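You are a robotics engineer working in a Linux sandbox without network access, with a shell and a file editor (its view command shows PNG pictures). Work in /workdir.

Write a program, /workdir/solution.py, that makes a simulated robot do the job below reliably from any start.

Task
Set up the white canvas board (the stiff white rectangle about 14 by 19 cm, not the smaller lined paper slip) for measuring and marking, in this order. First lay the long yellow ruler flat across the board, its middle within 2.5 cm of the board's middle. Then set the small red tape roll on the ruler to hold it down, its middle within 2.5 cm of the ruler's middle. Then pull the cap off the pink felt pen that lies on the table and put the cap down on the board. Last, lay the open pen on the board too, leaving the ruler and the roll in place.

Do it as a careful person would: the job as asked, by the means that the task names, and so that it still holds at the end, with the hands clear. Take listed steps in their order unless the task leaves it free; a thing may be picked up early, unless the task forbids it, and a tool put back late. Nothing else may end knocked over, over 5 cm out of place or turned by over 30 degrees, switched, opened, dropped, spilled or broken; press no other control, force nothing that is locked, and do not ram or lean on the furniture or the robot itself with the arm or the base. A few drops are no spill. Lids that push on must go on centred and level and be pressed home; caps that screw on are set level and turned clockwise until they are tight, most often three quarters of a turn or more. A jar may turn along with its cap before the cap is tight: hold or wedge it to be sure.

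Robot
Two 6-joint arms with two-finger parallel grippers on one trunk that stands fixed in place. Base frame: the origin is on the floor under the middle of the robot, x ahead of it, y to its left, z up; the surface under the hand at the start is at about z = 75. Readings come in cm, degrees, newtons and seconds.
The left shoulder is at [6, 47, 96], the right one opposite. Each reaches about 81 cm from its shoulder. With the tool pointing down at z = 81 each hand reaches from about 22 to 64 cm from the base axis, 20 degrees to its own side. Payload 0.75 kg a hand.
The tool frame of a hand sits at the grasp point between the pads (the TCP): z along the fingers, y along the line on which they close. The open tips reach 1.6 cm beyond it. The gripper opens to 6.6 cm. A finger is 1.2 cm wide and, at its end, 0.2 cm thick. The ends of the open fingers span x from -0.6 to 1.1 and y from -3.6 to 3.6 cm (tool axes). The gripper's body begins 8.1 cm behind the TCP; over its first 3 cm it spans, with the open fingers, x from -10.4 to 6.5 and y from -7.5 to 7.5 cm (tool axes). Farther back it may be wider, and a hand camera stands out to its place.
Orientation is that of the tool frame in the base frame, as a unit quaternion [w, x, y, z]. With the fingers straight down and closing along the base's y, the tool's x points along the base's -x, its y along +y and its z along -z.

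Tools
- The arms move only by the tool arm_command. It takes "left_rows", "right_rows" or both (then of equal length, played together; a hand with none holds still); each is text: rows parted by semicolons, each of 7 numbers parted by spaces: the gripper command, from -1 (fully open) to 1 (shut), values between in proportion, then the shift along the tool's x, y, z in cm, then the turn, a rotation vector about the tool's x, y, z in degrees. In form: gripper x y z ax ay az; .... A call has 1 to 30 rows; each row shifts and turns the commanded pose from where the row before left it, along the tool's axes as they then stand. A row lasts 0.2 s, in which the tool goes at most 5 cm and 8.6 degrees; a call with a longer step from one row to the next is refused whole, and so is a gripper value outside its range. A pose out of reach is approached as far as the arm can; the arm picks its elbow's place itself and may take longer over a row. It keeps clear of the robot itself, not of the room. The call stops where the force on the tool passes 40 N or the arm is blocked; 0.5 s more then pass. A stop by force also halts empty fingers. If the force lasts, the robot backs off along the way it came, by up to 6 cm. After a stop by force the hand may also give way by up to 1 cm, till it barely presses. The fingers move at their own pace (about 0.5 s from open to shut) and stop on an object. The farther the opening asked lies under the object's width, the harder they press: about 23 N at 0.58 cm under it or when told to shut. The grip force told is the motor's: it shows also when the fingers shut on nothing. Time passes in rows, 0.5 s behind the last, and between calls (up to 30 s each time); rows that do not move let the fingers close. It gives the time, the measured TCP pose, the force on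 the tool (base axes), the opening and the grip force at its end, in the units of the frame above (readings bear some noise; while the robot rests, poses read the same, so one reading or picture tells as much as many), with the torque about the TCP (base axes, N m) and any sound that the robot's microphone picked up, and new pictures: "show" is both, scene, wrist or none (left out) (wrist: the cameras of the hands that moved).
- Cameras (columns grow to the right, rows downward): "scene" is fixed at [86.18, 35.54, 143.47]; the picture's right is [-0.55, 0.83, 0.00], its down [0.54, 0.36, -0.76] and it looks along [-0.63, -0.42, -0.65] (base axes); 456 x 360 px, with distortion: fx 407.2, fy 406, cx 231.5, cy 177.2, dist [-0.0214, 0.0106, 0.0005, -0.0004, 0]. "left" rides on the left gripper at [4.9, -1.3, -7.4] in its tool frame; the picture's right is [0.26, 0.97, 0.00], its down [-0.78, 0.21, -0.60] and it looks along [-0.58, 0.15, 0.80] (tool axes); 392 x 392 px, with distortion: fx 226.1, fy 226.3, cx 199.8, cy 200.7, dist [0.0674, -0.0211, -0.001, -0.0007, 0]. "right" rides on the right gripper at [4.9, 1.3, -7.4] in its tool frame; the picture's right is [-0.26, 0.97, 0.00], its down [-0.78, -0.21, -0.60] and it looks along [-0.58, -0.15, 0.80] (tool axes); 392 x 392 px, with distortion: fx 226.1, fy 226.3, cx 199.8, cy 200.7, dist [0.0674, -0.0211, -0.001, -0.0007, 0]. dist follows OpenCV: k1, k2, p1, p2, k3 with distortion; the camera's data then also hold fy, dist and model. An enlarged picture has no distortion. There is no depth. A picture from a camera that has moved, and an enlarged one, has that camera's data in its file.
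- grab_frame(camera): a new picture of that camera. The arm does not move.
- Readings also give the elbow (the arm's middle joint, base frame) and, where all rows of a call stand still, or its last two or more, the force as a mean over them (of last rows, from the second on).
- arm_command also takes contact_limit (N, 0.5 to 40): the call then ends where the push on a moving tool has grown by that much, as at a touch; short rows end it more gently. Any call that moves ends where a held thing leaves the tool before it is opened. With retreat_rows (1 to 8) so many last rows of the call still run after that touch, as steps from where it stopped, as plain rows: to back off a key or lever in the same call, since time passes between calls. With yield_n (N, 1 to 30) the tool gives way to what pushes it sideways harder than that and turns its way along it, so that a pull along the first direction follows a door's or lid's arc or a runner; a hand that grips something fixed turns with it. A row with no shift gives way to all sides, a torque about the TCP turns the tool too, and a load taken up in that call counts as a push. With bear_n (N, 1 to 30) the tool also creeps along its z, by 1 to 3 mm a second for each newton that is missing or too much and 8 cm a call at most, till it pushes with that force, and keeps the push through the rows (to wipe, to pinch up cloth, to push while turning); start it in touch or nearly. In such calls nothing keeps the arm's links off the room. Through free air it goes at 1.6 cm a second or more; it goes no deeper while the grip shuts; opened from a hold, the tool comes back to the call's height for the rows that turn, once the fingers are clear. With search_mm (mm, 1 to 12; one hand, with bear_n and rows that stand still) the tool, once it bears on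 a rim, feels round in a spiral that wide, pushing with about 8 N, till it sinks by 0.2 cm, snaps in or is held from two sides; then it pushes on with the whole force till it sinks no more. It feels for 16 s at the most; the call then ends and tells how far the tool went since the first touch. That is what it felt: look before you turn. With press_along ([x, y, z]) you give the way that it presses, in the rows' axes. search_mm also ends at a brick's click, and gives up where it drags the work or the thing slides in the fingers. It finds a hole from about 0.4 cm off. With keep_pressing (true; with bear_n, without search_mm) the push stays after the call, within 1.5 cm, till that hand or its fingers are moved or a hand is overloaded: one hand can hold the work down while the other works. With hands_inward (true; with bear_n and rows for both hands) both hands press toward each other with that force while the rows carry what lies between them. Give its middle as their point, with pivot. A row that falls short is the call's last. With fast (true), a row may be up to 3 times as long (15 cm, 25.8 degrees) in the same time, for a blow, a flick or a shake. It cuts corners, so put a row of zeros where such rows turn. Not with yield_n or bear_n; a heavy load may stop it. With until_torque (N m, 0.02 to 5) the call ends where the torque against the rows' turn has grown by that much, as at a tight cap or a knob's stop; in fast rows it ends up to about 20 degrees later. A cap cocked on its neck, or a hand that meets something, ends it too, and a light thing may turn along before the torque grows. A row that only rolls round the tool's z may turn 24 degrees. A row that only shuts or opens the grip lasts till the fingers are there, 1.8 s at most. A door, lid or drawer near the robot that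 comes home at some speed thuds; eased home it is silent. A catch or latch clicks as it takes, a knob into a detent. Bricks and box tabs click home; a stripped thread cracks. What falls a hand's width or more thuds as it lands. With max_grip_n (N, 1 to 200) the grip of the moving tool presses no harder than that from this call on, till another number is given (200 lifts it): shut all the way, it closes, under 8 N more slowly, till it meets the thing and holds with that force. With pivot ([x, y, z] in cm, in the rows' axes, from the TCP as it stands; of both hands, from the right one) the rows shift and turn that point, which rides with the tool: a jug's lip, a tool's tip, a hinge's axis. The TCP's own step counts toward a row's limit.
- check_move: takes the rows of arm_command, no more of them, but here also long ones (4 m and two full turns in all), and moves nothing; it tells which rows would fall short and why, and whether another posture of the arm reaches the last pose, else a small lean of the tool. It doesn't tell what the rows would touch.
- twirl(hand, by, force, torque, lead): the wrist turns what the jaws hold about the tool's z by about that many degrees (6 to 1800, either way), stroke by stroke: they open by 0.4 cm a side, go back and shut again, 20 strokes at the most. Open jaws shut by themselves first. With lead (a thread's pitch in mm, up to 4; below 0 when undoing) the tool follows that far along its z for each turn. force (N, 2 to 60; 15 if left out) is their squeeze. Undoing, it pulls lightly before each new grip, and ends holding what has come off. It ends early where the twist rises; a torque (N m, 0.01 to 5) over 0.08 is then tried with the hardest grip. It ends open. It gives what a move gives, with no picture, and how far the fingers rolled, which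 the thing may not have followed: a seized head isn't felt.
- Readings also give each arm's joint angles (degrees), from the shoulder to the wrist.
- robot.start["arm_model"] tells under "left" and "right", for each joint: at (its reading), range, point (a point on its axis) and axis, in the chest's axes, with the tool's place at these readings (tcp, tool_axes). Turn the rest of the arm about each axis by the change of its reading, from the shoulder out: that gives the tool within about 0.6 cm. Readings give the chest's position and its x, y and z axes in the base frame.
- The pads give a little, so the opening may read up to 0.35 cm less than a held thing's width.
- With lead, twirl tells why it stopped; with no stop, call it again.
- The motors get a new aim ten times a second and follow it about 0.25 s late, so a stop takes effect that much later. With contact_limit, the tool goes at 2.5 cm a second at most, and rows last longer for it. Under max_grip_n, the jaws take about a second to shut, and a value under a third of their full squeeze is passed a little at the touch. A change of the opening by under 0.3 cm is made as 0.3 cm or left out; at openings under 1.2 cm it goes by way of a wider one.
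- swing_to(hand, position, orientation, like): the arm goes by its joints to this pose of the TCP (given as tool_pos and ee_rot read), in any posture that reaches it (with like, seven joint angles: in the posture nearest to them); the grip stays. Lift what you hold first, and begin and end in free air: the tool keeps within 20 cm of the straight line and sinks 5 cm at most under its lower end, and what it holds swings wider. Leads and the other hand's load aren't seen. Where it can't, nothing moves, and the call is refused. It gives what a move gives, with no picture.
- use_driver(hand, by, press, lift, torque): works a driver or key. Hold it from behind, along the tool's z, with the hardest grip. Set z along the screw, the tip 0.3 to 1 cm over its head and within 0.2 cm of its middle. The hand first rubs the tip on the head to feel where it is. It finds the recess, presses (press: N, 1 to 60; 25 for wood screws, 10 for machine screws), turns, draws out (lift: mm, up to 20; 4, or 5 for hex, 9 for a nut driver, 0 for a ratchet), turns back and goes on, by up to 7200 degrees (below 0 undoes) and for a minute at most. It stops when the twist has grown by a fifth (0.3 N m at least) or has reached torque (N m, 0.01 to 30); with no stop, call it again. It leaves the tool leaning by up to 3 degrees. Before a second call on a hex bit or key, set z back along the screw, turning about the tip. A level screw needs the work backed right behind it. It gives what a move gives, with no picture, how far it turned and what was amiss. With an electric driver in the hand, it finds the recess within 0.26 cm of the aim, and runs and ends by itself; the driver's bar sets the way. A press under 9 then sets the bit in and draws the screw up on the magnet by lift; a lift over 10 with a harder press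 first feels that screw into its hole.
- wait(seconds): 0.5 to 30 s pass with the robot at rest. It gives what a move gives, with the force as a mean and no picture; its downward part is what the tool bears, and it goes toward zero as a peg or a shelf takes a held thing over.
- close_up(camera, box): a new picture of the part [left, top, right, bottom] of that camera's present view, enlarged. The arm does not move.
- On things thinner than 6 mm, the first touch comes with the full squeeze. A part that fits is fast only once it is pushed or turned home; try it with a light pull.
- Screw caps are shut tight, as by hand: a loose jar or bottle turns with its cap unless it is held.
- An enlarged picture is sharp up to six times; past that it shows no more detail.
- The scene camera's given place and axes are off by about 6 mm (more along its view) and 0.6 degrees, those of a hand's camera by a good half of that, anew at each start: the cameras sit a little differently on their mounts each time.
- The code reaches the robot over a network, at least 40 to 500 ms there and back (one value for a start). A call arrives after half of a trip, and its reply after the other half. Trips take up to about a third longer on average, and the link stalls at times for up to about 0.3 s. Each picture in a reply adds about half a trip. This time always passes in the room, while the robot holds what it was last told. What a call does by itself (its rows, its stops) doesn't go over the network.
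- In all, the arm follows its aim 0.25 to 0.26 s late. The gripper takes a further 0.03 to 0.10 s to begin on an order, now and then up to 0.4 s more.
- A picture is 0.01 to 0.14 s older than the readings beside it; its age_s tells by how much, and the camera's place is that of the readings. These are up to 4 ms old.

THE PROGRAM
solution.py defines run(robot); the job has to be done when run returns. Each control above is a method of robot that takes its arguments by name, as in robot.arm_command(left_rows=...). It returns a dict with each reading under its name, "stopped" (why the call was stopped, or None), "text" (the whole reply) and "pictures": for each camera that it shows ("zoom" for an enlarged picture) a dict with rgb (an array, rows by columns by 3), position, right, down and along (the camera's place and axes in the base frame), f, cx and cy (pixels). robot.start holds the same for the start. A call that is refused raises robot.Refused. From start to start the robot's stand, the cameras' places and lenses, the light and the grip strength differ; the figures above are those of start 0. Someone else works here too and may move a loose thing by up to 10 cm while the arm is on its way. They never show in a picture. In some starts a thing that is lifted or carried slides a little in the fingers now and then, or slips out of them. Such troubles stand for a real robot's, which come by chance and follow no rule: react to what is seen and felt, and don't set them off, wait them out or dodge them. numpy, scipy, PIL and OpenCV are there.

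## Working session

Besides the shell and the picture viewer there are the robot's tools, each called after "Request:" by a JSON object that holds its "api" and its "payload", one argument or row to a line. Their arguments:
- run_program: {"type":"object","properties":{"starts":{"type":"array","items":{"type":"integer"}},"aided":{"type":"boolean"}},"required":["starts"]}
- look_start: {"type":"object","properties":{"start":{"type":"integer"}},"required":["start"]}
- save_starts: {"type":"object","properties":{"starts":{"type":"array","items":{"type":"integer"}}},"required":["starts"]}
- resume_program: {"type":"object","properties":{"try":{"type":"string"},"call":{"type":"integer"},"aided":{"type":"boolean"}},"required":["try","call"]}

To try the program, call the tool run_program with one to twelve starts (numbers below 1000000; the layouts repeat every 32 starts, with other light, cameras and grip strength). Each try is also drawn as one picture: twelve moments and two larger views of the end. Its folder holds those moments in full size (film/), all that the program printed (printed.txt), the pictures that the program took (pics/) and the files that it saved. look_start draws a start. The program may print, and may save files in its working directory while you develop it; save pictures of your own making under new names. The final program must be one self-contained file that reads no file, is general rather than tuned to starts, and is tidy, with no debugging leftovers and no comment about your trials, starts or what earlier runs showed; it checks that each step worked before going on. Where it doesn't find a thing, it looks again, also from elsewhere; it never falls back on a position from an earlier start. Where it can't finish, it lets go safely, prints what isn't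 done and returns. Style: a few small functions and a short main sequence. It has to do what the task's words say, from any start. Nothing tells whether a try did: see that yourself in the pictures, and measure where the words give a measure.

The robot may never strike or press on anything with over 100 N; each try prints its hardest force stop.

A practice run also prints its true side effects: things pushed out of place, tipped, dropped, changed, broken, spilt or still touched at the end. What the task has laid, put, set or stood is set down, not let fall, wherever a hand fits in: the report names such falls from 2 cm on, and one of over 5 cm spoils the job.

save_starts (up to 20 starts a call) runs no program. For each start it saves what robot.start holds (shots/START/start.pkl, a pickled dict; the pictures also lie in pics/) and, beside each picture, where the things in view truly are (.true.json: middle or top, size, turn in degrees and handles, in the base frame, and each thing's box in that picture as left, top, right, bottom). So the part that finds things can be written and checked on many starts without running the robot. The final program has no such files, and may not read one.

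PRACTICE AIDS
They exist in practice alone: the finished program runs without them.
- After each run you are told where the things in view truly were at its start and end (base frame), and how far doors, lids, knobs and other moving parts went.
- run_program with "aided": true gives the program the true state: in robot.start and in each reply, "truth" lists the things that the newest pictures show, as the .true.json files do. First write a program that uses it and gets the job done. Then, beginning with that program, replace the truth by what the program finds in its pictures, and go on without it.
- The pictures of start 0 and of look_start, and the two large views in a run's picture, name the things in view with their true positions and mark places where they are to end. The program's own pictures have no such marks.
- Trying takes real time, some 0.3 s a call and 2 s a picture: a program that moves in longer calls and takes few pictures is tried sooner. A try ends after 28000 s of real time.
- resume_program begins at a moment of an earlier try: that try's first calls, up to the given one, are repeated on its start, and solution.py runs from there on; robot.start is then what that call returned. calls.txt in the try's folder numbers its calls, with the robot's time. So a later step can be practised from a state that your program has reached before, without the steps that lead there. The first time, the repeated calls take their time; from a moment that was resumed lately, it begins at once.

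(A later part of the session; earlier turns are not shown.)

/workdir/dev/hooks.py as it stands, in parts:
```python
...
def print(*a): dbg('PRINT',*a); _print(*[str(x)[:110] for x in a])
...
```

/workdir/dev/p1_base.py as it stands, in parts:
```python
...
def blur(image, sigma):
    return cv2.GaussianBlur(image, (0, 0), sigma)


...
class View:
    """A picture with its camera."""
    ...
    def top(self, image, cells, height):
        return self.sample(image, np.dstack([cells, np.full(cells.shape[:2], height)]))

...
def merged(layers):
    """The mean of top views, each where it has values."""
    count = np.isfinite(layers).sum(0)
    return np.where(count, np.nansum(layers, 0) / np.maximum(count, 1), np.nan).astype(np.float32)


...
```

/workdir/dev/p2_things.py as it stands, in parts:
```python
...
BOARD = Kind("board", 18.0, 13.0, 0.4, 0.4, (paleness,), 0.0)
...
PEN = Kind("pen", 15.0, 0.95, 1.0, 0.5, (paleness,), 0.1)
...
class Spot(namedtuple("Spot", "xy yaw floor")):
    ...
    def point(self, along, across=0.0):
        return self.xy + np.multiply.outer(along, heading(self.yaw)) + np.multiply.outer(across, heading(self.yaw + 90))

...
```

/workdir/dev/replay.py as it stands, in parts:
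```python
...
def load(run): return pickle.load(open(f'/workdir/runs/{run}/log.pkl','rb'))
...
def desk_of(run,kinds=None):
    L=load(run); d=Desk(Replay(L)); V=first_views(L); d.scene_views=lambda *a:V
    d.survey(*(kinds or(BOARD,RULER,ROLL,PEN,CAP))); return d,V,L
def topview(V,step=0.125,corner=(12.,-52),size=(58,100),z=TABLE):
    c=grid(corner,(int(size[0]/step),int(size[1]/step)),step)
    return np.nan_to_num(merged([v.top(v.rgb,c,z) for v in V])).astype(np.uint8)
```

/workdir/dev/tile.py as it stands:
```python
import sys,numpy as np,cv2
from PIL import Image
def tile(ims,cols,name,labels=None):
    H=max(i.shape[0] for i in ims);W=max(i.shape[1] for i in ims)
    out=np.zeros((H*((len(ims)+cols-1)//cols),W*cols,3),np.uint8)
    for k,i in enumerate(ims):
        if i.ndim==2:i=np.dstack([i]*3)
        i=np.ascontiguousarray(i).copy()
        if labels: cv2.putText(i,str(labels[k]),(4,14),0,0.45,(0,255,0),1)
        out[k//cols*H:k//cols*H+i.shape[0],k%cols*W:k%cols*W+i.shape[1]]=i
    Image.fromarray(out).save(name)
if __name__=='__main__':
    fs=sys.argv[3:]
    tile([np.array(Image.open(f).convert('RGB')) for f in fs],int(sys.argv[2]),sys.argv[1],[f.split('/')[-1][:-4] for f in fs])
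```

```bash
cd /workdir; ls runs; cat runs/011*/out.txt | tail -30 | cut -c1-400; cat dev/replay.py; cat dev/t_plan.py; cat dev/show.py; cat dev/last.sh
```

```text
003_start0
004_start0
004_start2
005_start0
005_start1
005_start2
006_start0
006_start1
006_start2
007_start0
008_start0
009_start1
010_start2
011_start2
dict_keys(['stopped', 'time', 'left_tool_pos', 'left_ee_rot', 'left_ft_force', 'left_torque', 'left_grip_width', 'left_gripper_force', 'left_joint angles', 'left_elbow', 'right_tool_pos', 'right_ee_rot', 'right_ft_force', 'right_torque', 'right_grip_width', 'right_gripper_force', 'right_joint angles', 'right_elbow', 'right hand out of reach, approached as far as the arm can', "right joints allow a
#32 r move [ 30. -25.  82.] err [-7.19  0.06  0.05] [-0.4 -0.5  0.5] F [ 8. 10. -5.] w 6.61 
Traceback (most recent call last):
  File "solution.py", line 974, in run
    try: _run(_Spy(robot))
         ~~~~^^^^^^^^^^^^^
  File "solution.py", line 916, in run
    a.move(np.array([30,-25,82.]),attitude(90,0),1.0,False); a.park()
    ~~~~~~^^^^^^^^^^^^^^^^^^^^^^^^^^^^^^^^^^^^^^^^^^^^^^^^^
  File "solution.py", line 943, in _m
    try: _move(s,p,R,pace,free)
         ~~~~~^^^^^^^^^^^^^^^^^
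  File "solution.py", line 505, in move
    self.play(poses + poses[-1:])
    ~~~~~~~~~^^^^^^^^^^^^^^^^^^^^
  File "solution.py", line 482, in play
    self.send(self.rows(part))
    ~~~~~~~~~^^^^^^^^^^^^^^^^^
  File "solution.py", line 472, in send
    reply = self.robot.arm_command(**{f"{self.side}_rows": "; ".join(rows)})
  File "solution.py", line 932, in f
    r=getattr(s._r,n)(**k); _LOG.append((n,k,r))
Refused: row 1 steps farther than a row can; nothing moved

cpu 12
import sys,pickle,numpy as np,time
sys.path.insert(0,'/workdir/dev')
from tile import tile
src=''.join(open(f'/workdir/dev/{f}.py').read() for f in('p1_base','p2_things','p3_arm','p4_desk','p5_job'))
exec(compile(src,'sol','exec')); np.set_printoptions(precision=2,suppress=True,linewidth=200)
def load(run): return pickle.load(open(f'/workdir/runs/{run}/log.pkl','rb'))
class Replay:
    def __init__(s,L): s.L=L; s.start=L[0][2]; s.i=0
    def nxt(s,**k): s.i+=1; return s.L[s.i][2]
    arm_command=close_up=nxt
    def check_move(s,**k): return {'text':'every row is in reach'}
def first_views(L):
    V=[]
    for n,k,r in L[1:]:
        if n=='close_up' and k['camera']=='scene': V.append(View(r['pictures']['zoom']))
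        elif V: break
    return V
def desk_of(run,kinds=None):
    L=load(run); d=Desk(Replay(L)); V=first_views(L); d.scene_views=lambda *a:V
    d.survey(*(kinds or(BOARD,RULER,ROLL,PEN,CAP))); return d,V,L
def topview(V,step=0.125,corner=(12.,-52),size=(58,100),z=TABLE):
    c=grid(corner,(int(size[0]/step),int(size[1]/step)),step)
    return np.nan_to_num(merged([v.top(v.rgb,c,z) for v in V])).astype(np.uint8)
from replay import *
ims=[]
for run in sys.argv[1:]:
    d,V,L=desk_of(run); im=topview(V); m=cv2.resize((d.clutter==0).astype(np.uint8),None,fx=2,fy=2)>0
    im[m]=im[m]//2+np.array([0,0,120],np.uint8); ims.append(im)
    def show(k,g,goals):
        t=time.time(); G=goals(d); gr=best_grip(d,k,g,G)
        if gr is None: print(run,k.name,'NONE'); return
        c,goal=best_goal(d,k,gr,G); print(run,k.name,gr.arm.side,gr[1:],'pick %.2f'%awkwardness(d,k,gr,d.spots[k]),'goal %.2f'%c,goal.xy,round(goal.yaw),gr.arm.joints_at(*gr.pose(goal)).round(),'%.1fs'%(time.time()-t)); d.spots[k]=goal
    show(RULER,any_grips(d,RULER),ruler_goals); show(ROLL,any_grips(d,ROLL),roll_goals); print(sorted([(round(c,1),*s.xy.tolist(),s.yaw) for c,s in meeting_goals(d)])[:4]); show(PEN,any_grips(d,PEN),meeting_goals)
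    p=d.spots[PEN]; d.spots[CAP]=p._replace(xy=p.point(CAP_AT)); print('   left',d.left.joints_at(*cap_grip(d).pose(d.spots[CAP])).round())
    show(CAP,[cap_grip(d)],cap_goals); show(PEN,[pen_grip(d)],partial(board_goals,PEN))
tile(ims,2,'t.png')
import sys,pickle,numpy as np
sys.path.insert(0,'/workdir/dev')
from tile import tile
# show.py cols run:idx[,idx] ...
ims=[];lab=[]
for a in sys.argv[2:]:
    r,ix=a.split(':'); L=pickle.load(open(f'/workdir/runs/{r}/log.pkl','rb'))
    for i in ix.split(','):
        for k,p in L[int(i)][2]['pictures'].items(): ims.append(p['rgb']); lab.append(f'{r} #{i} {k}')
tile(ims,int(sys.argv[1]),'/workdir/dev/t.png',lab)
ls -d runs/* | sort | tail -1 | sed 's/_start.*//'
```

```bash
cd /workdir; cat runs/009*/out.txt | cut -c1-230
```

```text
#1 l move [ 33.   46.1 114. ] err [ 0.    0.19 -0.12] [-1.   0.   0.3] F [-3. -1. -9.] w 6.6 
#2 r move [ 33.  -46.1 114. ] err [-0.09 -0.08 -0.01] [ 0.3  0.3 -0.2] F [ 1.  1. -9.] w 6.6 
#9   see board [33.12  5.01] yaw -89.9 floor 75.0 edge 1.00 sight 1.00
#9   see ruler [ 27.19 -26.6 ] yaw -89.7 floor 75.0 edge 1.00 sight 1.00
#9   see roll [33.17 24.26] yaw 0.0 floor 75.0 edge 1.00 sight 0.97
#9   see pen [ 45.99 -26.39] yaw 0.4 floor 75.0 edge 1.00 sight 1.00
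#9   see cap [ 52.22 -26.25] yaw -0.7 floor 75.0 edge 0.74 sight 1.00
TAKE ruler right (np.float64(1.5), 180, 10)
#11 r move [ 27.2 -28.1  87.1] err [0.07 0.13 0.03] [-0.1 -0.5  0.2] F [ 2. -0.  7.] w 6.6 
#12 r move [ 27.2 -28.1  82.6] err [-0.04  0.03  0.17] [ 0.1 -0.2  0.4] F [1. 2. 8.] w 6.6 
#13 r LOOK True like 0.58 chg [-1.84 -2.04  0.21] [-1.5 -1.   1.6] fing [ 0.55  0.25 -0.09]
#14   see ruler [ 27.17 -26.41] yaw -89.7 floor 75.0 edge 1.00 sight 1.74
#15 r move [ 27.2 -27.9  78.1] err [-0.01  0.06 -0.1 ] [-0.2  0.2  0.1] F [-9. -7.  6.] w 6.6 
#16 r LOOK True like 0.64 chg [-0.1   0.04 -0.2 ] [-0.2 -0.1  0.1] fing [ 0.55  0.25 -0.1 ]
#17   see ruler [ 27.17 -26.52] yaw -89.7 floor 75.0 edge 1.00 sight 1.58
#18 r open 5.6 w 5.59 grip 0.0 F [-4. -2.  6.] at [ 27.23 -27.69  77.8 ] ruler[29.0, -25.0, 75.1]y90t0
#19 r move [ 27.2 -28.   75.9] err [0.11 0.03 0.02] [ 0.1 -0.3 -0. ] F [2. 3. 6.] w 5.59 
#20 r move [ 27.2 -28.   75.1] err [ 0.09 -0.03  0.31] [ 0.1 -0.1 -0.3] F [-2. -4. 18.] w 5.54 
#21 r LOWERED [ 0.09 -0.02  0.33] Fz [5.6, 6.5, 17.9, 5.6]
#22 r open 0.0 w 3.29 grip 32.7 F [-2. -0.  2.] at [ 27.31 -27.94  75.47] ruler[29.1, -25.0, 75.2]y90t0
#23 r move [ 27.3 -27.9  78.8] err [-0.1  -0.16 -0.15] [-0.3  0.4 -0.1] F [ -1.  -1. -12.] w 3.29 ruler[29.1, -25.1, 78.3]y90t0
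#24 r move [33.1  2.9 78.6] err [-0.02 -0.28 -0.62] [-0.6  0.2  0. ] F [-12. -22.   2.] w 3.29 ruler[34.4, 5.6, 77.7]y90t1
#25 r LOOK False like 0.22 chg [0. 0. 0.] [0. 0. 0.] fing [ 0.55  0.25 -0.1 ]
#26   see board [33.41  4.86] yaw -88.2 floor 75.0 edge 0.74 sight 1.17
#27 r move [33.1  2.9 76.2] err [-0.03 -0.16 -0.24] [-0.7  0.2 -0.1] F [-3. -7.  5.] w 3.29 ruler[34.4, 5.8, 75.8]y90t1
#28 r move [33.1  2.9 75.4] err [0.07 0.14 0.28] [ 0.2 -0.2 -0.1] F [ 7. 11. 11.] w 3.29 ruler[34.5, 6.1, 75.6]y90t0
#30 r LOWERED [0.13 0.25 0.38] Fz [4.7, 10.9, 11.2, -0.1]
#31 r open 4.9 w 4.87 grip 0.0 F [ -8. -12.   0.] at [33.27  3.17 75.87] ruler[34.7, 6.1, 75.5]y90t0
#32 r move [33.3  3.2 77.4] err [ 0.08 -0.05 -0.59] [-0.4  0.   0.2] F [-2. -3. -7.] w 4.87 
#33 r move [33.4  3.1 82.8] err [-0.11 -0.1  -0.7 ] [-0.4  0.2  0.2] F [-1. -1. -8.] w 4.87 
#34 r move [33.2  3.  87. ] err [-0.04  0.03 -0.35] [-0.2  0.3 -0. ] F [ 0. -0. -9.] w 4.87 
#36 r move [ 33.  -46.1 114. ] err [-0.37  0.13  0.27] [ 1.6 -0.9  0.5] F [-11.   2. -12.] w 4.87 
#37 r open 6.6 w 6.58 grip 0.0 F [4. 1. 4.] at [ 32.63 -45.93 114.28] 
#44   see board [33.1   5.02] yaw -89.7 floor 75.0 edge 0.88 sight 0.96
#44   see ruler [32.94  5.16] yaw -89.7 floor 75.4 edge 1.00 sight 1.00
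#44   see roll [33.17 24.26] yaw 0.0 floor 75.0 edge 1.00 sight 1.00
#44   see pen [ 45.99 -26.39] yaw 0.4 floor 75.0 edge 1.00 sight 1.00
#44   see cap [ 52.18 -26.28] yaw -0.1 floor 75.0 edge 0.79 sight 1.00
TAKE roll left (0.0, 300, 0)
#46 l move [33.2 24.3 87. ] err [-0.22 -0.25 -0.07] [ 0.4 -0.2 -0.5] F [-9.  7.  2.] w 6.6 
#47 l move [33.2 24.3 82.5] err [ 0.05 -0.23  0.02] [ 0.  -0.2 -0.3] F [ 2. -2.  6.] w 6.6 
#48 l LOOK True like 0.55 chg [-2.07 -0.6   0.24] [ 0.2 -0.1 -2.4] fing [ 0.7   0.   -0.16]
#49   see roll [33.16 24.27] yaw 0.0 floor 75.0 edge 0.98 sight 1.81
#50 l move [33.2 24.3 78. ] err [-0.06 -0.   -0.11] [ 0.   0.4 -0.2] F [-10.   6.   4.] w 6.6 
#51 l LOOK True like 0.64 chg [-0.01  0.08 -0.12] [ 0.4 -0.3  0.2] fing [ 0.7   0.   -0.16]
#52   see roll [33.12 24.22] yaw 0.0 floor 75.0 edge 0.95 sight 1.42
#53 l open 6.3 w 6.29 grip 0.0 F [-6.  3.  4.] at [33.14 24.26 77.79] paper tape roll[35.0, 25.0, 75.7]y90t0
#54 l move [33.1 24.2 76.1] err [-0.05 -0.05  0.1 ] [-0.1  0.2  0. ] F [ 3. -3.  6.] w 6.29 
#55 l move [33.1 24.2 75.4] err [-0.02  0.05 -0.1 ] [ 0.1 -0.  -0.2] F [ 3. -2.  5.] w 6.29 
#56 l LOWERED [-0.02 -0.   -0.11] Fz [4.0, 5.8, 4.9, -1.1]
#57 l open 0.0 w 4.01 grip 32.7 F [ 2. -2.  0.] at [33.1  24.21 75.25] paper tape roll[35.0, 25.0, 75.8]y90t0
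#58 l move [33.1 24.2 78.8] err [-0.18  0.05 -0.15] [ 0.1 -0.  -0.2] F [ -3.   1. -10.] w 4.01 paper tape roll[34.9, 25.1, 79.1]y90t0
#59 l move [32.9  5.2 78.5] err [ 0.22  0.27 -0.13] [ 0.3 -0.3 -0.2] F [-12.  17.   1.] w 4.01 ruler[34.7, 6.1, 75.5]y90t0 paper tape roll[35.6, 6.3, 78.9]y90t1
#60 l LOOK True like 0.49 chg [ 0.38 -0.04  0.23] [ 0.2 -0.5  0.3] fing [ 0.7   0.   -0.16]
#62   see ruler [32.78  5.15] yaw -89.5 floor 75.4 edge 0.91 sight 1.18
#63 l move [32.9  5.2 76.6] err [ 0.11 -0.06  0.08] [ 0.3 -0.2  0.2] F [ 2. -2.  4.] w 4.01 ruler[34.7, 6.1, 75.5]y90t0 paper tape roll[35.1, 6.0, 77.0]y90t0
#64 l move [32.9  5.2 75.8] err [ 0.09 -0.16  0.32] [-0.1 -0.4  0.2] F [  9. -12.  10.] w 4.01 ruler[34.7, 6.1, 75.5]y90t0 paper tape roll[35.1, 5.9, 76.4]y90t0
#66 l LOWERED [ 0.11 -0.16  0.33] Fz [4.4, 10.5, 13.2, -0.9]
#67 l open 5.6 w 5.57 grip 0.1 F [ 0.  1. -2.] at [33.09  5.01 76.1 ] ruler[34.7, 6.1, 75.5]y90t0 paper tape roll[35.1, 5.9, 76.4]y90t0
#68 l move [33.1  5.  77.6] err [-0.02  0.05 -0.37] [0.4 0.2 0. ] F [-2.  2. -9.] w 5.57 
#69 l move [33.1  5.1 83.2] err [-0.06  0.13 -0.39] [0.3 0.2 0.1] F [-0. -0. -8.] w 5.57 
#70 l move [33.   5.2 87. ] err [ 0.06 -0.06 -0.18] [0.1 0.1 0. ] F [-2.  3. -8.] w 5.57 
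#72 l move [ 33.   46.1 114. ] err [-0.14  0.04 -0.08] [-1.2  0.1 -0.1] F [-11.  -1. -13.] w 5.57 
#73 l open 6.6 w 6.55 grip 0.0 F [-11.  -2. -12.] at [ 32.96  46.13 113.91] 
#80   see board [33.1   5.02] yaw -89.8 floor 75.0 edge 0.89 sight 0.96
#80   see ruler [32.84  5.1 ] yaw -89.7 floor 75.4 edge 0.95 sight 0.92
#80   see roll [33.3   4.89] yaw 0.0 floor 75.7 edge 1.00 sight 1.00
#80   see pen [ 45.99 -26.39] yaw 0.4 floor 75.0 edge 1.00 sight 1.00
#80   see cap [ 52.18 -26.28] yaw 0.3 floor 75.0 edge 0.81 sight 1.00
TAKE pen right (np.float64(0.0), 0, 0)
#82 r move [ 46.  -26.4  87. ] err [-0.    0.39  0.19] [ 0.  -0.4  0.3] F [-17.  -8.  -0.] w 6.58 
#83 r move [ 46.  -26.4  82.5] err [-0.06  0.18  0.01] [-0.   0.3  0.1] F [0. 0. 5.] w 6.58 
#84 r LOOK True like 0.71 chg [ 0.2  -0.41 -0.18] [-0.1 -0.2 -0.1] fing [ 0.57  0.25 -0.1 ]
#85   see pen [ 46.22 -26.26] yaw -0.2 floor 75.0 edge 0.99 sight 1.79
#86 r move [ 46.2 -26.3  78. ] err [-0.14  0.09 -0.03] [ 0.1 -0.  -0. ] F [2. 0. 6.] w 6.58 
#87 r LOOK True like 0.66 chg [ 0.01  0.03 -0.11] [-0.  -0.1 -0. ] fing [ 0.57  0.25 -0.1 ]
#88   see pen [ 46.35 -26.33] yaw 0.3 floor 75.0 edge 1.00 sight 1.47
#89 r open 3.2 w 3.17 grip 0.0 F [-2. -2.  4.] at [ 46.03 -26.17  77.72] felt pen[47.3, -25.0, 75.5]y90t90 felt pen cap[53.5, -25.0, 75.5]y90t90
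#90 r move [ 46.3 -26.3  75.9] err [-0.15  0.03 -0.08] [ 0.  -0.   0.1] F [-11.  -5.   4.] w 3.17 
#91 r move [ 46.3 -26.3  75.1] err [0.1  0.04 0.11] [ 0.  -0.   0.1] F [-14.  -6.   6.] w 3.19 
#95 r LOWERED [0.17 0.09 0.12] Fz [8.1, 11.0, 13.8, -0.5]
#96 r open 0.0 w 0.79 grip 33.0 F [-3. -1. -0.] at [ 46.56 -26.24  75.24] felt pen[47.3, -25.0, 75.5]y90t90 felt pen cap[53.5, -24.9, 75.6]y90t90
#97 r move [ 46.6 -26.2  78.8] err [-0.04 -0.1  -0.29] [-0.5  0.5 -0.1] F [-2. -1. -9.] w 0.79 felt pen[47.3, -25.1, 78.8]y90t90 felt pen cap[53.5, -25.1, 78.8]y90t90
#99 r move [ 46.  -12.   78.5] err [ 0.2   0.01 -0.  ] [-0.3 -0.1 -0.3] F [-11. -10.   3.] w 0.79 felt pen[47.8, -10.7, 78.7]y-166t90 felt pen cap[46.2, -4.7, 78.8]y-166t90
#100 r LOOK True like 0.59 chg [-0.08  0.95 -0.01] [-0.8 -0.3  0.2] fing [ 0.57  0.25 -0.1 ]
#101 r move [ 46.  -12.   75.8] err [0.09 0.08 0.1 ] [ 0.1 -0.3  0.2] F [3. 3. 5.] w 0.79 felt pen[47.8, -11.5, 76.2]y-165t89 felt pen cap[46.2, -5.5, 76.3]y-165t89
#102 r move [ 46. -12.  75.] err [0.16 0.08 0.26] [ 0.2 -0.6  0.2] F [2. 2. 6.] w 0.79 felt pen[47.8, -11.5, 75.5]y-165t90 felt pen cap[46.2, -5.5, 75.6]y-165t90
#105 r LOWERED [0.21 0.12 0.23] Fz [6.0, 9.8, 14.1, 0.7]
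#106 r open 2.4 w 2.35 grip 0.0 F [-6. -4.  0.] at [ 46.29 -11.88  75.3 ] felt pen[48.1, -11.4, 75.5]y-165t90 felt pen cap[46.5, -5.4, 75.5]y-165t90
#107 r move [ 46.3 -11.9  76.8] err [-0.16 -0.14 -0.48] [-0.3  0.4  0. ] F [-1. -0. -9.] w 2.35 
#108 r move [ 46.1 -12.   82.3] err [-0.1  -0.18 -0.5 ] [-0.4  0.3 -0. ] F [-2. -1. -9.] w 2.35 
#109 r move [ 46.  -12.2  87. ] err [-0.01 -0.06 -0.23] [-0.1  0.  -0.4] F [-0. -1. -8.] w 2.35 
#110 r move [ 33.  -46.1 114. ] err [-0.38 -0.1   0.4 ] [ 1.1 -0.8  0. ] F [ 2.  0. -8.] w 2.35 
#111 r open 6.6 w 6.6 grip 0.0 F [ 2. -1. -7.] at [ 32.63 -46.2  114.45] 
#118   see board [33.1   5.02] yaw -89.8 floor 75.0 edge 0.88 sight 0.96
#118   see ruler [32.83  5.09] yaw -89.7 floor 75.4 edge 0.95 sight 0.92
#118   see roll [33.3   4.89] yaw 0.0 floor 75.7 edge 1.00 sight 1.00
#118   see pen [ 46.47 -12.36] yaw -75.0 floor 75.0 edge 1.00 sight 1.00
#118   see cap [45.01 -6.57] yaw -75.0 floor 75.0 edge 1.00 sight 1.00
TAKE pen right (-4.8, 0, 35)
#120 r move [ 47.7 -17.   87.3] err [-0.33  0.11 -0.18] [-0.6 -0.1  0.4] F [-18.  -8.   0.] w 6.6 
#121 r move [ 47.7 -17.   82.8] err [-0.12  0.35 -0.2 ] [-0.1 -0.   0.1] F [-3. -1.  5.] w 6.6 
#122 r LOOK True like 0.54 chg [0.14 0.06 0.  ] [ 0.4 -0.1  0.1] fing [ 0.57  0.25 -0.1 ]
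#123   see pen [ 46.43 -12.11] yaw 104.8 floor 75.0 edge 1.00 sight 1.82
#124 r move [ 47.7 -16.8  78.3] err [-0.02  0.02  0.03] [0.  0.1 0.3] F [1. 0. 5.] w 6.6 
#125 r LOOK True like 0.66 chg [ 0.05  0.   -0.06] [0.2 0.2 0.2] fing [ 0.57  0.25 -0.1 ]
#126   see pen [ 46.43 -12.04] yaw 104.9 floor 75.0 edge 1.00 sight 1.87
#127 r open 3.2 w 3.1 grip 0.0 F [-1.  0.  3.] at [ 47.68 -16.79  78.18] felt pen[48.1, -11.4, 75.5]y-165t90
#128 r move [ 47.7 -16.7  76.2] err [-0.03 -0.06  0.06] [0.  0.3 0.2] F [-1. -1.  5.] w 3.1 
#129 r move [ 47.7 -16.7  75.4] err [-0.06  0.04  0.08] [-0.1  0.1  0.1] F [-8. -6.  8.] w 3.07 
#132 r LOWERED [-0.01  0.05  0.09] Fz [7.5, 8.9, 11.5, -0.5]
#133 r open 0.0 w 0.77 grip 33.0 F [-2. -1.  0.] at [ 47.69 -16.64  75.54] felt pen[48.1, -11.4, 75.5]y-165t90
TAKE cap left (0.2, 180, 35)
#135 l move [44.9 -6.1 87.3] err [-0.48 -0.37 -0.15] [ 0.6  0.  -0.3] F [-19.  20.  -2.] w 6.55 
#136 l move [44.9 -6.1 82.8] err [-0.05 -0.18 -0.06] [ 0.1 -0.5 -0.6] F [ 3. -3.  5.] w 6.55 
#137 l LOOK True like 0.55 chg [0.67 0.14 0.29] [ 0.1 -0.6 -0.2] fing [ 0.7   0.   -0.16]
#138   see cap [44.97 -6.52] yaw 104.9 floor 75.0 edge 0.72 sight 1.50
#139 l move [44.9 -6.3 78.3] err [-0.02 -0.17  0.12] [-0.2 -0.1  0.1] F [ 5. -4.  5.] w 6.55 
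#140 l LOOK True like 0.66 chg [ 0.02  0.02 -0.1 ] [-0.2  0.2 -0.1] fing [ 0.7   0.   -0.16]
#141   see cap [44.97 -6.4 ] yaw 104.9 floor 75.0 edge 1.00 sight 1.44
#142 l open 3.2 w 3.26 grip 0.0 F [-2.  3.  4.] at [44.77 -6.4  77.96] felt pen[48.1, -11.3, 75.6]y-165t90 felt pen cap[46.5, -5.3, 75.6]y-165t90
#143 l move [44.9 -6.2 76.2] err [-0.26 -0.04 -0.25] [ 0.2  0.6 -0.3] F [-1.  1.  6.] w 3.26 
#144 l move [44.9 -6.2 75.4] err [ 0.01 -0.07  0.16] [-0.3 -0.2  0. ] F [ 4. -5.  5.] w 3.26 
#148 l LOWERED [ 0.06 -0.08  0.13] Fz [10.0, 9.4, 10.6, -2.9]
#149 l open 0.0 w 0.91 grip 32.9 F [-5.  5. -0.] at [45.   -6.26 75.59] felt pen[48.1, -11.3, 75.6]y-166t90 felt pen cap[46.6, -5.3, 75.7]y-166t90
#150 r move [ 47.7 -16.6  76.5] err [-0.14 -0.04 -0.66] [-0.4  0.5 -0.3] F [ 15.   8. -12.] w 0.79 felt pen[48.0, -11.5, 75.8]y-166t91
#151 l move [45.  -6.3 76.6] err [-0.12 -0.03 -0.42] [0.2 0.  0. ] F [ 17. -19. -10.] w 0.91 felt pen[48.0, -11.4, 76.3]y-166t90 felt pen cap[46.5, -5.4, 76.2]y-165t90
#152 l move [42.8  1.4 76.2] err [-0.12  0.13 -0.16] [-0.2  0.2  0.2] F [ 14. -13.  -9.] w 0.91 ruler[34.7, 6.1, 75.5]y90t0 paper tape roll[35.1, 5.9, 76.4]y90t0 felt pen cap[44.5, 2.5, 76.1]y-165t90
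#153 l LOOK False like 0.00 chg [0. 0. 0.] [0. 0. 0.] fing [ 0.7   0.   -0.16]
#154 r LOOK True like 0.50 chg [-0.03  0.    0.  ] [-0.1 -0.3  0. ] fing [ 0.57  0.25 -0.1 ]
#156 l move [42.7  1.6 78.8] err [-0.05  0.24 -0.09] [ 0.2 -0.   0.4] F [ 6. -7. -8.] w 0.91 ruler[34.7, 6.1, 75.5]y90t0 paper tape roll[35.1, 5.9, 76.4]y90t0 felt pen cap[44.5, 2.8, 78.8]y-165t90
#157 l move [28.5  1.2 78.8] err [ 0.09 -0.17  0.18] [-0.2 -0.6  0.1] F [ 7. -8. -7.] w 0.89 ruler[34.7, 6.1, 75.5]y90t0 paper tape roll[35.1, 5.9, 76.4]y90t0 felt pen cap[30.4, 1.9, 79.2]y180t90
#158 l LOOK True like 0.61 chg [-0.3  -0.15 -0.06] [-0.5 -0.1 -0. ] fing [ 0.7   0.   -0.16]
#159   see board [33.12  5.05] yaw -89.9 floor 75.0 edge 0.84 sight 1.21
#160 l move [28.5  1.2 76.6] err [ 0.28 -0.04  0.24] [-0.3 -0.2  0.3] F [-9.  9.  6.] w 0.89 ruler[34.7, 6.1, 75.5]y90t0 paper tape roll[35.1, 5.9, 76.4]y90t0 felt pen cap[30.8, 2.3, 77.0]y-180t89
#161 l move [28.5  1.2 75.8] err [ 0.09 -0.15  0.34] [-0.4 -0.3 -0.1] F [0. 0. 5.] w 0.89 ruler[34.7, 6.1, 75.5]y90t0 paper tape roll[35.1, 5.9, 76.4]y90t0 felt pen cap[30.6, 2.2, 76.3]y180t89
#165 l LOWERED [ 0.04 -0.16  0.05] Fz [5.1, 7.2, 8.6, -4.8]
#166 l open 2.5 w 2.5 grip 0.0 F [ 4. -6. -5.] at [28.55  1.09 75.84] ruler[34.6, 6.1, 75.5]y90t0 paper tape roll[35.1, 5.9, 76.4]y89t0 felt pen cap[30.5, 2.2, 75.9]y179t90
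#167 l move [28.5  1.1 77.3] err [-0.04  0.   -0.02] [-0.1 -0.3 -0.5] F [  8. -12. -11.] w 2.5 
#168 l move [28.5  1.1 83.3] err [-0.04  0.11 -0.13] [ 0.4 -0.  -0.6] F [-1. -2. -9.] w 2.5 
#169 l LOOK True like 0.69 chg [0.08 0.09 0.33] [ 0.4 -0.1 -0.1] fing [ 0.7   0.   -0.16]
#170 l move [28.6  1.3 87. ] err [-0.02  0.28 -0.13] [ 0.2 -0.1  0.1] F [ -2.   1. -10.] w 2.5 
#172 l move [ 33.   46.1 114. ] err [-0.27  0.23 -0.22] [-0.9 -0.1  0.2] F [-10.  -2. -11.] w 2.5 
#173 l open 6.6 w 6.6 grip 0.1 F [-10.  -2. -11.] at [ 32.75  46.31 113.8 ] 
#174 r move [ 47.5 -16.7  78.8] err [-0.11 -0.09 -0.49] [ 0.   0.  -0.4] F [17.  8. -9.] w 0.79 felt pen[47.9, -11.6, 78.2]y-166t91
#175 r move [37.7  0.3 78.8] err [0.16 0.03 0.14] [-0.3 -0.4  0.4] F [-11. -12.   5.] w 0.79 ruler[34.6, 6.1, 75.5]y90t0 paper tape roll[35.1, 5.9, 76.4]y89t0 felt pen[39.3, 5.9, 79.0]y-180t90 felt pen cap[30.5, 2.2, 75.9]y179t90
#176 r LOOK True like 0.44 chg [-0.17  0.65 -0.27] [-0.1 -1.3  0.4] fing [ 0.57  0.25 -0.1 ]
#177   see board [33.16  5.09] yaw -89.3 floor 75.0 edge 0.93 sight 1.00
#178 r move [37.7  0.3 76.6] err [-0.08  0.12  0.06] [-0.1 -0.3 -0. ] F [1. 1. 6.] w 0.79 ruler[34.6, 6.1, 75.5]y90t0 paper tape roll[35.1, 5.9, 76.4]y89t0 felt pen[39.2, 5.3, 77.0]y180t90 felt pen cap[30.5, 2.2, 75.9]y179t90
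#179 r move [37.7  0.3 75.8] err [0.03 0.01 0.01] [-0.1 -0.  -0.2] F [-11. -10.   6.] w 0.79 ruler[34.6, 6.1, 75.5]y90t0 paper tape roll[35.1, 5.9, 76.4]y89t0 felt pen[39.4, 5.2, 76.1]y179t90 felt pen cap[30.5, 2.2, 75.9]y179t90
#180 r LOWERED [0.07 0.01 0.02] Fz [5.5, 6.3, -1.3]
#181 r open 2.4 w 2.4 grip 0.1 F [ 1.  2. -0.] at [37.82  0.29 75.82] ruler[34.6, 6.1, 75.5]y90t0 paper tape roll[35.1, 5.9, 76.4]y89t0 felt pen[39.4, 5.2, 75.9]y180t90 felt pen cap[30.5, 2.2, 75.9]y179t90
#182 r move [37.8  0.3 77.3] err [-0.09 -0.17 -0.42] [-0.5  0.3 -0.1] F [10. 10. -9.] w 2.4 
#183 r move [37.7  0.1 82.9] err [ 0.03 -0.17 -0.37] [-0.5  0.5  0. ] F [ 1.  2. -9.] w 2.4 
#184 r LOOK True like 0.58 chg [-0.04 -0.2   0.36] [ 0.7  1.3 -0.1] fing [ 0.57  0.25 -0.1 ]
#185 r move [37.7 -0.2 87. ] err [-0.02 -0.11 -0.08] [ 0.1 -0.   0.1] F [ 3.  1. -8.] w 2.4 
#187 r move [ 33.  -46.1 114. ] err [-0.31  0.22  0.15] [ 1.5 -0.4  0.8] F [-11.   1. -12.] w 2.4 
#188 r open 6.6 w 6.6 grip 0.0 F [-11.   1. -12.] at [ 32.67 -45.87 114.19] 
cpu 50
```

```bash
cd /workdir; ls runs/009_start1 runs/009_start1/film | head -40; python3 - <<'E'
import json
t=json.load(open('/workdir/shots/2/pics/000_scene.true.json')) if __import__('os').path.exists('/workdir/shots/2/pics/000_scene.true.json') else None
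print(t if t is None else json.dumps(t)[:3000])
E
ls shots/2 shots/2/*
```

```text
runs/009_start1:
calls.txt
film
film.png
log.pkl
out.txt
pics
printed.txt
solution.py

runs/009_start1/film:
00_0s.png
01_21s.png
02_45s.png
03_63s.png
04_80s.png
05_101s.png
06_132s.png
07_163s.png
08_199s.png
09_246s.png
10_305s.png
11_358s.png
{"time_s": 0.0, "things": [{"name": "ruler", "centre": [24.0, -25.0, 75.1], "size": [31.2, 3.4, 0.3], "yaw": 90.0, "tilt": 0, "foot_top_z": [75.0, 75.3], "box": [73, 188, 198, 225]}, {"name": "canvas board", "centre": [30.0, 6.0, 75.2], "size": [18.0, 13.0, 0.4], "yaw": 90.0, "tilt": 0, "foot_top_z": [75.0, 75.4], "box": [204, 224, 304, 292]}, {"name": "paper tape roll", "centre": [30.0, 25.0, 75.7], "size": [4.2, 4.0, 1.5], "yaw": 90.0, "tilt": 0, "foot_top_z": [75.0, 76.5], "box": [338, 265, 361, 287]}, {"name": "felt pen", "centre": [42.3, -25.0, 75.5], "size": [0.9, 0.9, 14.6], "yaw": 90.0, "tilt": 90, "foot_top_z": [75.0, 76.0], "box": [78, 237, 112, 282]}, {"name": "lined note slip", "centre": [47.5, 15.5, 75.0], "corners": [[43.2, 9.5, 75.0], [50.7, 8.8, 75.0], [51.8, 21.5, 75.0], [44.3, 22.2, 75.0]], "top_z": 75.0, "own_corners": [[50.7, 8.8, 75.0], [51.8, 21.5, 75.0], [44.3, 22.2, 75.0], [43.2, 9.5, 75.0]], "lies_open": 1.0, "box": [241, 314, 325, 362]}, {"name": "ballpoint pen cap", "centre": [55.6, -43.7, 87.6], "size": [0.9, 0.9, 3.4], "yaw": 127.0, "tilt": 8, "foot_top_z": [85.9, 89.4]}, {"name": "felt pen cap", "centre": [48.5, -25.0, 75.5], "size": [1.1, 1.1, 3.4], "yaw": 90.0, "tilt": 90, "foot_top_z": [75.0, 76.1], "box": [68, 279, 82, 297]}, {"name": "roller drum", "centre": [47.5, 0.0, 76.6], "moves": "turns", "axis": [-0.99, -0.14, 0.0], "pivot": [47.5, 0.0, 76.6], "now": 0.6, "shut_open": [0.0, 360.0], "box": [186, 295, 211,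 336]}, {"name": "rubber stamp", "centre": [46.0, 28.5, 78.9], "size": [6.2, 3.2, 7.8], "yaw": 105.0, "tilt": 0, "foot_top_z": [75.0, 82.8], "handles": [[46.0, 28.5, 81.1]], "box": [342, 328, 384, 361]}, {"name": "lamp cut-out", "centre": [57.6, -22.6, 75.0], "corners": [[55.8, -21.4, 75.0], [57.1, -25.0, 75.0], [58.6, -25.3, 75.0], [57.1, -20.3, 75.1]], "top_z": 75.1, "own_corners": [[58.6, -25.3, 75.0], [58.9, -22.1, 75.0], [55.8, -21.4, 75.0], [57.1, -25.0, 75.0]], "lies_open": 1.0, "box": [41, 328, 72, 342]}, {"name": "paper burnisher", "centre": [56.5, 10.0, 75.3], "size": [15.0, 2.2, 0.6], "yaw": 102.0, "tilt": 0, "foot_top_z": [75.0, 75.6]}, {"name": "highlighter cap", "centre": [58.6, -46.5, 84.8], "size": [2.0, 2.0, 3.6], "yaw": -121.0, "tilt": 0, "foot_top_z": [83.0, 86.6]}, {"name": "paint marker cap", "centre": [58.6, -48.5, 86.4], "size": [1.7, 1.7, 3.6], "yaw": 124.0, "tilt": 0, "foot_top_z": [84.6, 88.2]}, {"name": "pen cup", "centre": [57.2, -47.4, 79.6], "size": [8.4, 8.2, 9.2], "yaw": 90.0, "tilt": 0, "foot_top_z": [75.0, 84.2]}, {"name": "rubber roller", "centre": [48.4, -6.6, 76.2], "size": [14.6, 7.2, 2.3], "yaw": 98.0, "tilt": 1, "foot_top_z": [75.0, 77.5], "box": [122, 294, 198, 335]}, {"name": "envelope cut-out", "centre": [58.5, -14.6, 75.0], "corners": [[56.5, -16.9, 75.0], [59.8, -17.3, 75.0], [60.5, -12.2, 75.1], [57.2, -11.7, 75.1]], "top_z": 75.1, "own_corners": [[59.8, -17.3, 75.0], [60.5, -12.2, 75.1], [57.2, -11.7, 75.1], [56.5, -16.9, 75.0]], "lies_open": 1.0, "box": [77, 
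shots/2/start.pkl

shots/2:
pics
start.pkl

shots/2/pics:
000_left.json
000_left.png
000_left.true.json
000_right.json
000_right.png
000_right.true.json
000_scene.json
000_scene.png
000_scene.true.json
```

```bash
cd /workdir; head -32 runs/011*/out.txt | cut -c1-260; grep -h "ruler\[" runs/00[5-8]*/out.txt | grep open | cut -c1-200 | head -20; grep -h "see ruler" runs/00[5-8]*/out.txt | head -30
```

```text
#1 l move [ 33.   46.1 114. ] err [-0.11  0.28 -0.08] [-1.1  0.2 -0. ] F [ 2. -2. -8.] w 6.61 
#2 r move [ 33.  -46.1 114. ] err [-0.13 -0.16 -0.03] [ 0.5  0.  -0.2] F [ 2.  1. -8.] w 6.61 
#8   see board [30.55  4.82] yaw -89.6 floor 75.0 edge 1.00 sight 1.00
#8   see ruler [ 24.73 -26.68] yaw -89.4 floor 75.0 edge 1.00 sight 1.00
#8   see roll [30.44 24.07] yaw 0.0 floor 75.0 edge 1.00 sight 0.75
#8   see pen [ 43.39 -26.57] yaw 0.5 floor 75.0 edge 1.00 sight 1.00
#8   see cap [ 49.34 -26.44] yaw 2.2 floor 75.0 edge 1.00 sight 1.00
#9 r move [ 24.7 -26.7  87.2] err [-0.05 -0.02 -0.14] [-0.4 -0.2  0.5] F [-4. -4.  4.] w 6.61 
#10 r move [ 24.7 -26.7  82.7] err [0.1  0.09 0.06] [-0.  -0.3  0. ] F [2. 2. 6.] w 6.61 
#11 r LOOK True like 0.51 chg [ 0.56 -1.77  0.27] [ 0.3 -0.2  5.3] fing [ 0.19 -0.27  0.26]
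#12   see ruler [ 24.72 -26.39] yaw -89.6 floor 75.0 edge 1.00 sight 1.37
#13 r move [ 24.7 -26.4  78.2] err [-0.03 -0.14 -0.09] [-0.4  0.2  0.4] F [-3. -4.  7.] w 6.61 
#14 r LOOK True like 0.43 chg [-0.01 -0.07 -0.16] [-0.1 -0.2 -0. ] fing [ 0.19 -0.27  0.26]
#15   see ruler [ 24.77 -26.67] yaw -89.5 floor 75.0 edge 1.00 sight 1.16
#16 r open 4.0 w 4.0 grip 0.0 F [-2. -0.  4.] at [ 24.71 -26.45  77.93] ruler[24.0, -25.0, 75.1]y90t0
#17 r move [ 24.8 -26.7  76.3] err [0.03 0.12 0.02] [ 0.  -0.3 -0.1] F [0. 2. 6.] w 4.0 
#18 r move [ 24.8 -26.7  75.5] err [0.09 0.   0.13] [ 0.3 -0.  -0.5] F [0. 0. 8.] w 4.0 
#20 r LOWERED [0.11 0.   0.11] Fz [6.2, 8.1, 15.7, 1.6]
#21 r move [ 24.8 -26.7  75.1] err [0.12 0.02 0.48] [ 0.3  0.1 -0.7] F [ -7. -10.  21.] w 4.03 
{'name': 'ruler', 'centre': [24.0, -25.0, 75.1], 'size': [31.2, 3.4, 0.3], 'yaw': 90.0, 'tilt': 0, 'foot_top_z': [75.0, 75.3]}
#22 r move [ 27.3 -27.7  75.1] err [-0.07  0.43  0.46] [ 0.3  0.2 -0.6] F [-8.  0. 16.] w 3.98 
#23 r move [ 29.8 -28.7  75.1] err [-0.09  0.49  0.47] [ 0.5  0.  -0.7] F [-12.  -1.  15.] w 3.95 
#24 r move [ 29.7 -28.2  77.1] err [ 0.13  0.07 -0.06] [ 0.4  0.2 -0.2] F [  2.   3. -10.] w 4.0 
#25 r move [ 29.8 -28.1  83. ] err [-0.05  0.07 -0.13] [ 0.1  0.6 -0.1] F [ -0.   0. -10.] w 4.0 
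#26 r LOOK True like 0.49 chg [ 0.04 -0.16  0.05] [ 0.7 -0.3  0.3] fing [ 0.19 -0.27  0.26]
#27   see ruler [ 29.67 -28.06] yaw -89.7 floor 75.0 edge 1.00 sight 1.29
#28 r move [ 29.8 -28.2  87. ] err [-0.    0.01 -0.1 ] [-0.1 -0.1 -0.3] F [  1.  -1. -10.] w 4.0 
#29 r move [ 33.  -46.1 114. ] err [-0.2  -0.02 -0.1 ] [ 0.7 -0.3 -0.1] F [-3.  1. -8.] w 4.0 
#30 r open 6.6 w 6.61 grip 0.0 F [-3.  0. -8.] at [ 32.75 -46.14 113.98] 
#31 r move [ 30. -25.  82.] err [0.14 0.13 0.04] [-0.1 -0.5  0.4] F [-5. -5.  5.] w 6.61 
#32 r move [ 18. -25.  82.] err [4.81 0.06 0.05] [-0.4 -0.5  0.5] F [ 8. 10. -5.] w 6.61 
time: 75.5
#34 r open 5.6 w 5.61 grip 0.1 F [-8. -0.  4.] at [ 40.97 -25.87  78.19] ruler[40.5, -25.8, 75.1]y87t0
#40 r open 0.0 w 3.3 grip 22.8 F [ 0. -2.  0.] at [ 41.34 -26.05  75.46] ruler[40.6, -25.8, 75.2]y88t0
#48 r open 4.9 w 4.86 grip 0.0 F [ 2.  3. -2.] at [40.54  4.92 75.68] ruler[40.6, 5.2, 75.5]y90t0
#81 l open 5.6 w 5.65 grip 0.2 F [-6.  8. -0.] at [41.87  6.37 76.01] ruler[40.6, 5.2, 75.5]y90t0 paper tape roll[41.5, 5.7, 76.4]y90t0
#8   see ruler [ 34.68 -23.72] yaw -89.2 floor 75.0 edge 1.00 sight 1.00
#8   see ruler [ 34.68 -23.72] yaw -89.2 floor 75.0 edge 1.00 sight 1.00
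#13   see ruler [ 34.69 -23.74] yaw -89.3 floor 75.0 edge 1.00 sight 1.58
#16   see ruler [ 41.08 -24.68] yaw -91.8 floor 75.0 edge 0.98 sight 1.47
#24   see ruler [ 41.18 -24.46] yaw 87.8 floor 75.0 edge 1.00 sight 1.00
#30   see ruler [ 41.19 -24.54] yaw 88.0 floor 75.0 edge 1.00 sight 1.58
#33   see ruler [ 41.15 -24.76] yaw 88.2 floor 75.0 edge 0.97 sight 1.47
#60   see ruler [41.    6.22] yaw -89.4 floor 75.4 edge 0.85 sight 1.00
#77   see ruler [40.9   6.02] yaw -90.0 floor 75.4 edge 0.57 sight 1.13
#93   see ruler [41.01  6.22] yaw -89.4 floor 75.4 edge 0.85 sight 0.97
```

```bash
cd /workdir; cat > dev/t1.py <<'E'
from replay import *
d,V,L=desk_of('011_start2'); im=topview(V,corner=(10.,-55),size=(56,100))
d2,V2,L2=desk_of('009_start1')
idx=[i for i,(n,k,r) in enumerate(L2) if n=='close_up' and k['camera']=='scene']
print(idx)
V3=[View(L2[i][2]['pictures']['zoom']) for i in idx if i>188]
im2=topview(V3,corner=(10.,-55),size=(56,100))
tile([im,im2],1,'t.png')
E
cd dev; python3 t1.py
```

```text
[3, 4, 5, 6, 7, 8, 9, 14, 17, 26, 38, 39, 40, 41, 42, 43, 44, 49, 52, 61, 62, 74, 75, 76, 77, 78, 79, 80, 85, 88, 112, 113, 114, 115, 116, 117, 118, 123, 126, 138, 141, 155, 159, 177, 189, 190, 191, 192, 193, 194, 195]
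```

View /workdir/dev/t.png

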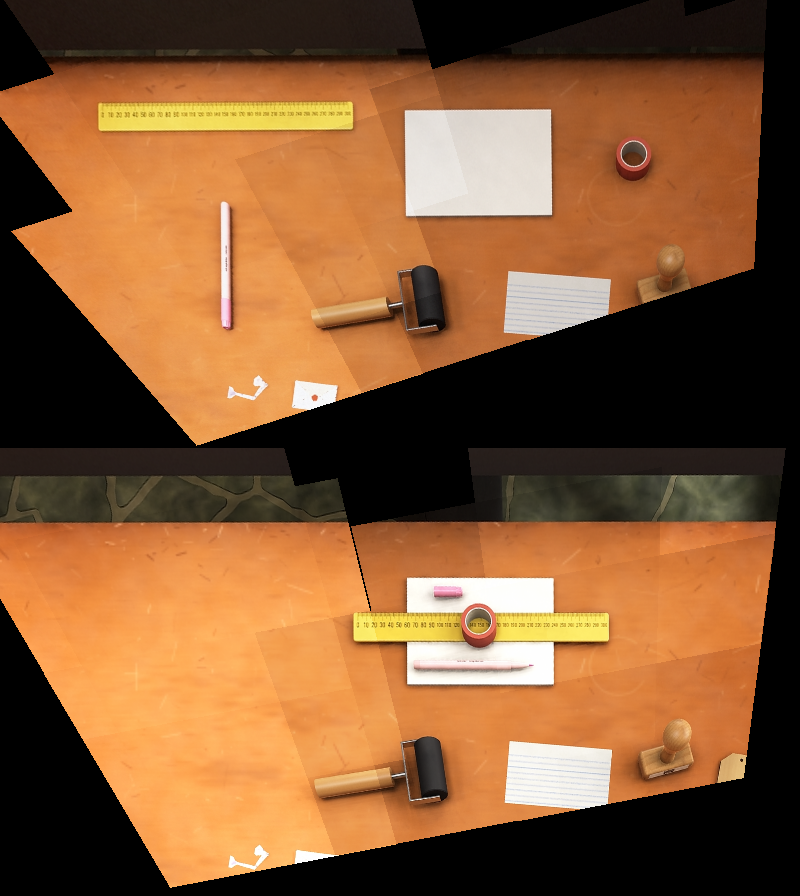

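```bash
cd /workdir/dev; cat > t1.py <<'E'
from replay import *
def prof(V,a,b,z,n=13):
    pts=np.linspace(a,b,n)[None]
    return merged([v.top(blur(v.rgb,0.7),pts,z) for v in V])[0]
def show(name,P):
    print(name); m=P.max(1)+1
    print('  max',P.max(1).round()); print('  r-g',((P[:,0]-P[:,1])/m).round(2)); print('  b-g',((P[:,2]-P[:,1])/m).round(2))
L2=load('009_start1')
V3=[View(L2[i][2]['pictures']['zoom']) for i in range(189,196)]
show('pen on board across',prof(V3,[36.2,8.],[39.2,8.],75.9,16))
show('pen on board along',prof(V3,[37.7,-3.],[37.7,13.],75.9,17))
show('cap on board across',prof(V3,[27,1.],[30,1.],75.9,16))
for run in('009_start1','011_start2','008_start0'):
    d,V,L=desk_of(run); p=d.spots[PEN]
    show(run+' pen along',prof(V,p.point(-8.5),p.point(8.5),75.5,18))
    show(run+' cap across',prof(V,p.point(6,-1.5),p.point(6,1.5),75.5,16))
    b=d.spots[BOARD]; show('board',prof(V,b.point(-5),b.point(5),75.5,3))
E
python3 t1.py; python3 show.py 2 009_start1:169,184,155,141
```

```text
pen on board across
  max [255. 255. 255. 255. 254. 253. 254. 254. 252. 233. 182. 174. 201. 236. 248. 253.]
  r-g [0.   0.   0.   0.   0.01 0.02 0.03 0.04 0.11 0.18 0.22 0.1  0.05 0.03 0.02 0.01]
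  b-g [-0.01 -0.01 -0.02 -0.02 -0.02 -0.01 -0.   -0.   -0.01 -0.03 -0.06 -0.07 -0.06 -0.04 -0.03 -0.03]
pen on board along
  max [246. 253. 252. 251. 253. 252. 252. 254. 253. 252. 254. 254. 251. 254. 245. 255. 255.]
  r-g [ 0.18  0.12  0.11  0.12  0.11  0.11  0.11  0.1   0.1   0.1   0.09  0.07  0.09  0.08  0.09 -0.   -0.  ]
  b-g [-0.03 -0.02 -0.01 -0.02 -0.02 -0.01 -0.02 -0.01 -0.01 -0.02 -0.02 -0.01 -0.01 -0.02  0.03 -0.   -0.  ]
cap on board across
  max [240. 255. 255. 254. 254. 249. 251. 251. 251. 233. 203. 142. 142. 161. 207. 224.]
  r-g [0.06 0.   0.   0.01 0.02 0.13 0.26 0.25 0.28 0.39 0.43 0.39 0.16 0.07 0.05 0.04]
  b-g [-0.06 -0.02 -0.02 -0.03 -0.01  0.06  0.13  0.13  0.11  0.11  0.09  0.05 -0.03 -0.05 -0.05 -0.05]
009_start1 pen along
  max [255. 255. 255. 255. 255. 255. 255. 252. 242. 248. 255. 255. 255. 255. 255. 255. 246. 242.]
  r-g [ 0.3   0.    0.    0.    0.    0.    0.    0.01  0.03  0.01  0.    0.   -0.    0.    0.    0.    0.03  0.37]
  b-g [-0.32 -0.    0.    0.    0.    0.   -0.   -0.   -0.   -0.   -0.    0.    0.    0.    0.    0.    0.02 -0.3 ]
009_start1 cap across
  max [233. 227. 220. 211. 201. 245. 255. 255. 255. 255. 245. 159. 199. 225. 241. 250.]
  r-g [0.4  0.41 0.42 0.43 0.45 0.22 0.07 0.   0.   0.04 0.2  0.49 0.43 0.41 0.38 0.36]
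  b-g [-0.3  -0.29 -0.28 -0.28 -0.24  0.03  0.06  0.    0.    0.03  0.05 -0.2  -0.26 -0.27 -0.28 -0.28]
board
  max [255. 255. 255.]
  r-g [ 0. -0. -0.]
  b-g [-0.01 -0.02 -0.01]
011_start2 pen along
  max [231. 248. 248. 247. 248. 248. 246. 239. 218. 229. 247. 247. 247. 248. 248. 248. 249. 233.]
  r-g [0.36 0.05 0.03 0.03 0.02 0.03 0.04 0.06 0.07 0.07 0.02 0.01 0.01 0.13 0.14 0.13 0.12 0.36]
  b-g [-0.3  -0.01  0.   -0.   -0.    0.   -0.   -0.    0.   -0.    0.    0.    0.    0.09  0.09  0.08  0.06 -0.29]
011_start2 cap across
  max [221. 217. 213. 208. 199. 240. 249. 248. 247. 245. 214. 138. 126. 181. 203. 215.]
  r-g [0.39 0.4  0.4  0.41 0.42 0.24 0.14 0.12 0.17 0.29 0.44 0.53 0.48 0.41 0.4  0.38]
  b-g [-0.3  -0.29 -0.29 -0.28 -0.22  0.02  0.09  0.08  0.1   0.11  0.08 -0.08 -0.26 -0.26 -0.27 -0.28]
board
  max [231. 228. 231.]
  r-g [0.03 0.03 0.02]
  b-g [-0.04 -0.03 -0.02]
008_start0 pen along
  max [229. 243. 243. 242. 243. 243. 241. 227. 219. 223. 243. 243. 241. 242. 242. 243. 239. 219.]
  r-g [ 0.34  0.03 -0.01 -0.01 -0.01 -0.01 -0.    0.04  0.05  0.03 -0.01 -0.01 -0.01  0.02  0.02  0.02  0.16  0.38]
  b-g [-0.32 -0.02  0.01  0.01  0.01  0.01  0.01 -0.   -0.   -0.    0.01  0.01  0.01  0.04  0.03  0.03  0.06 -0.31]
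008_start0 cap across
  max [213. 207. 201. 195. 199. 236. 240. 240. 242. 240. 234. 187. 149. 173. 197. 215.]
  r-g [0.4  0.41 0.42 0.43 0.38 0.2  0.08 0.04 0.04 0.11 0.24 0.39 0.48 0.45 0.42 0.4 ]
  b-g [-0.31 -0.3  -0.3  -0.25 -0.08  0.05  0.06  0.04  0.04  0.06  0.08  0.   -0.2  -0.25 -0.27 -0.28]
board
  max [237. 236. 235.]
  r-g [0.01 0.01 0.01]
  b-g [-0.01 -0.03 -0.02]
```

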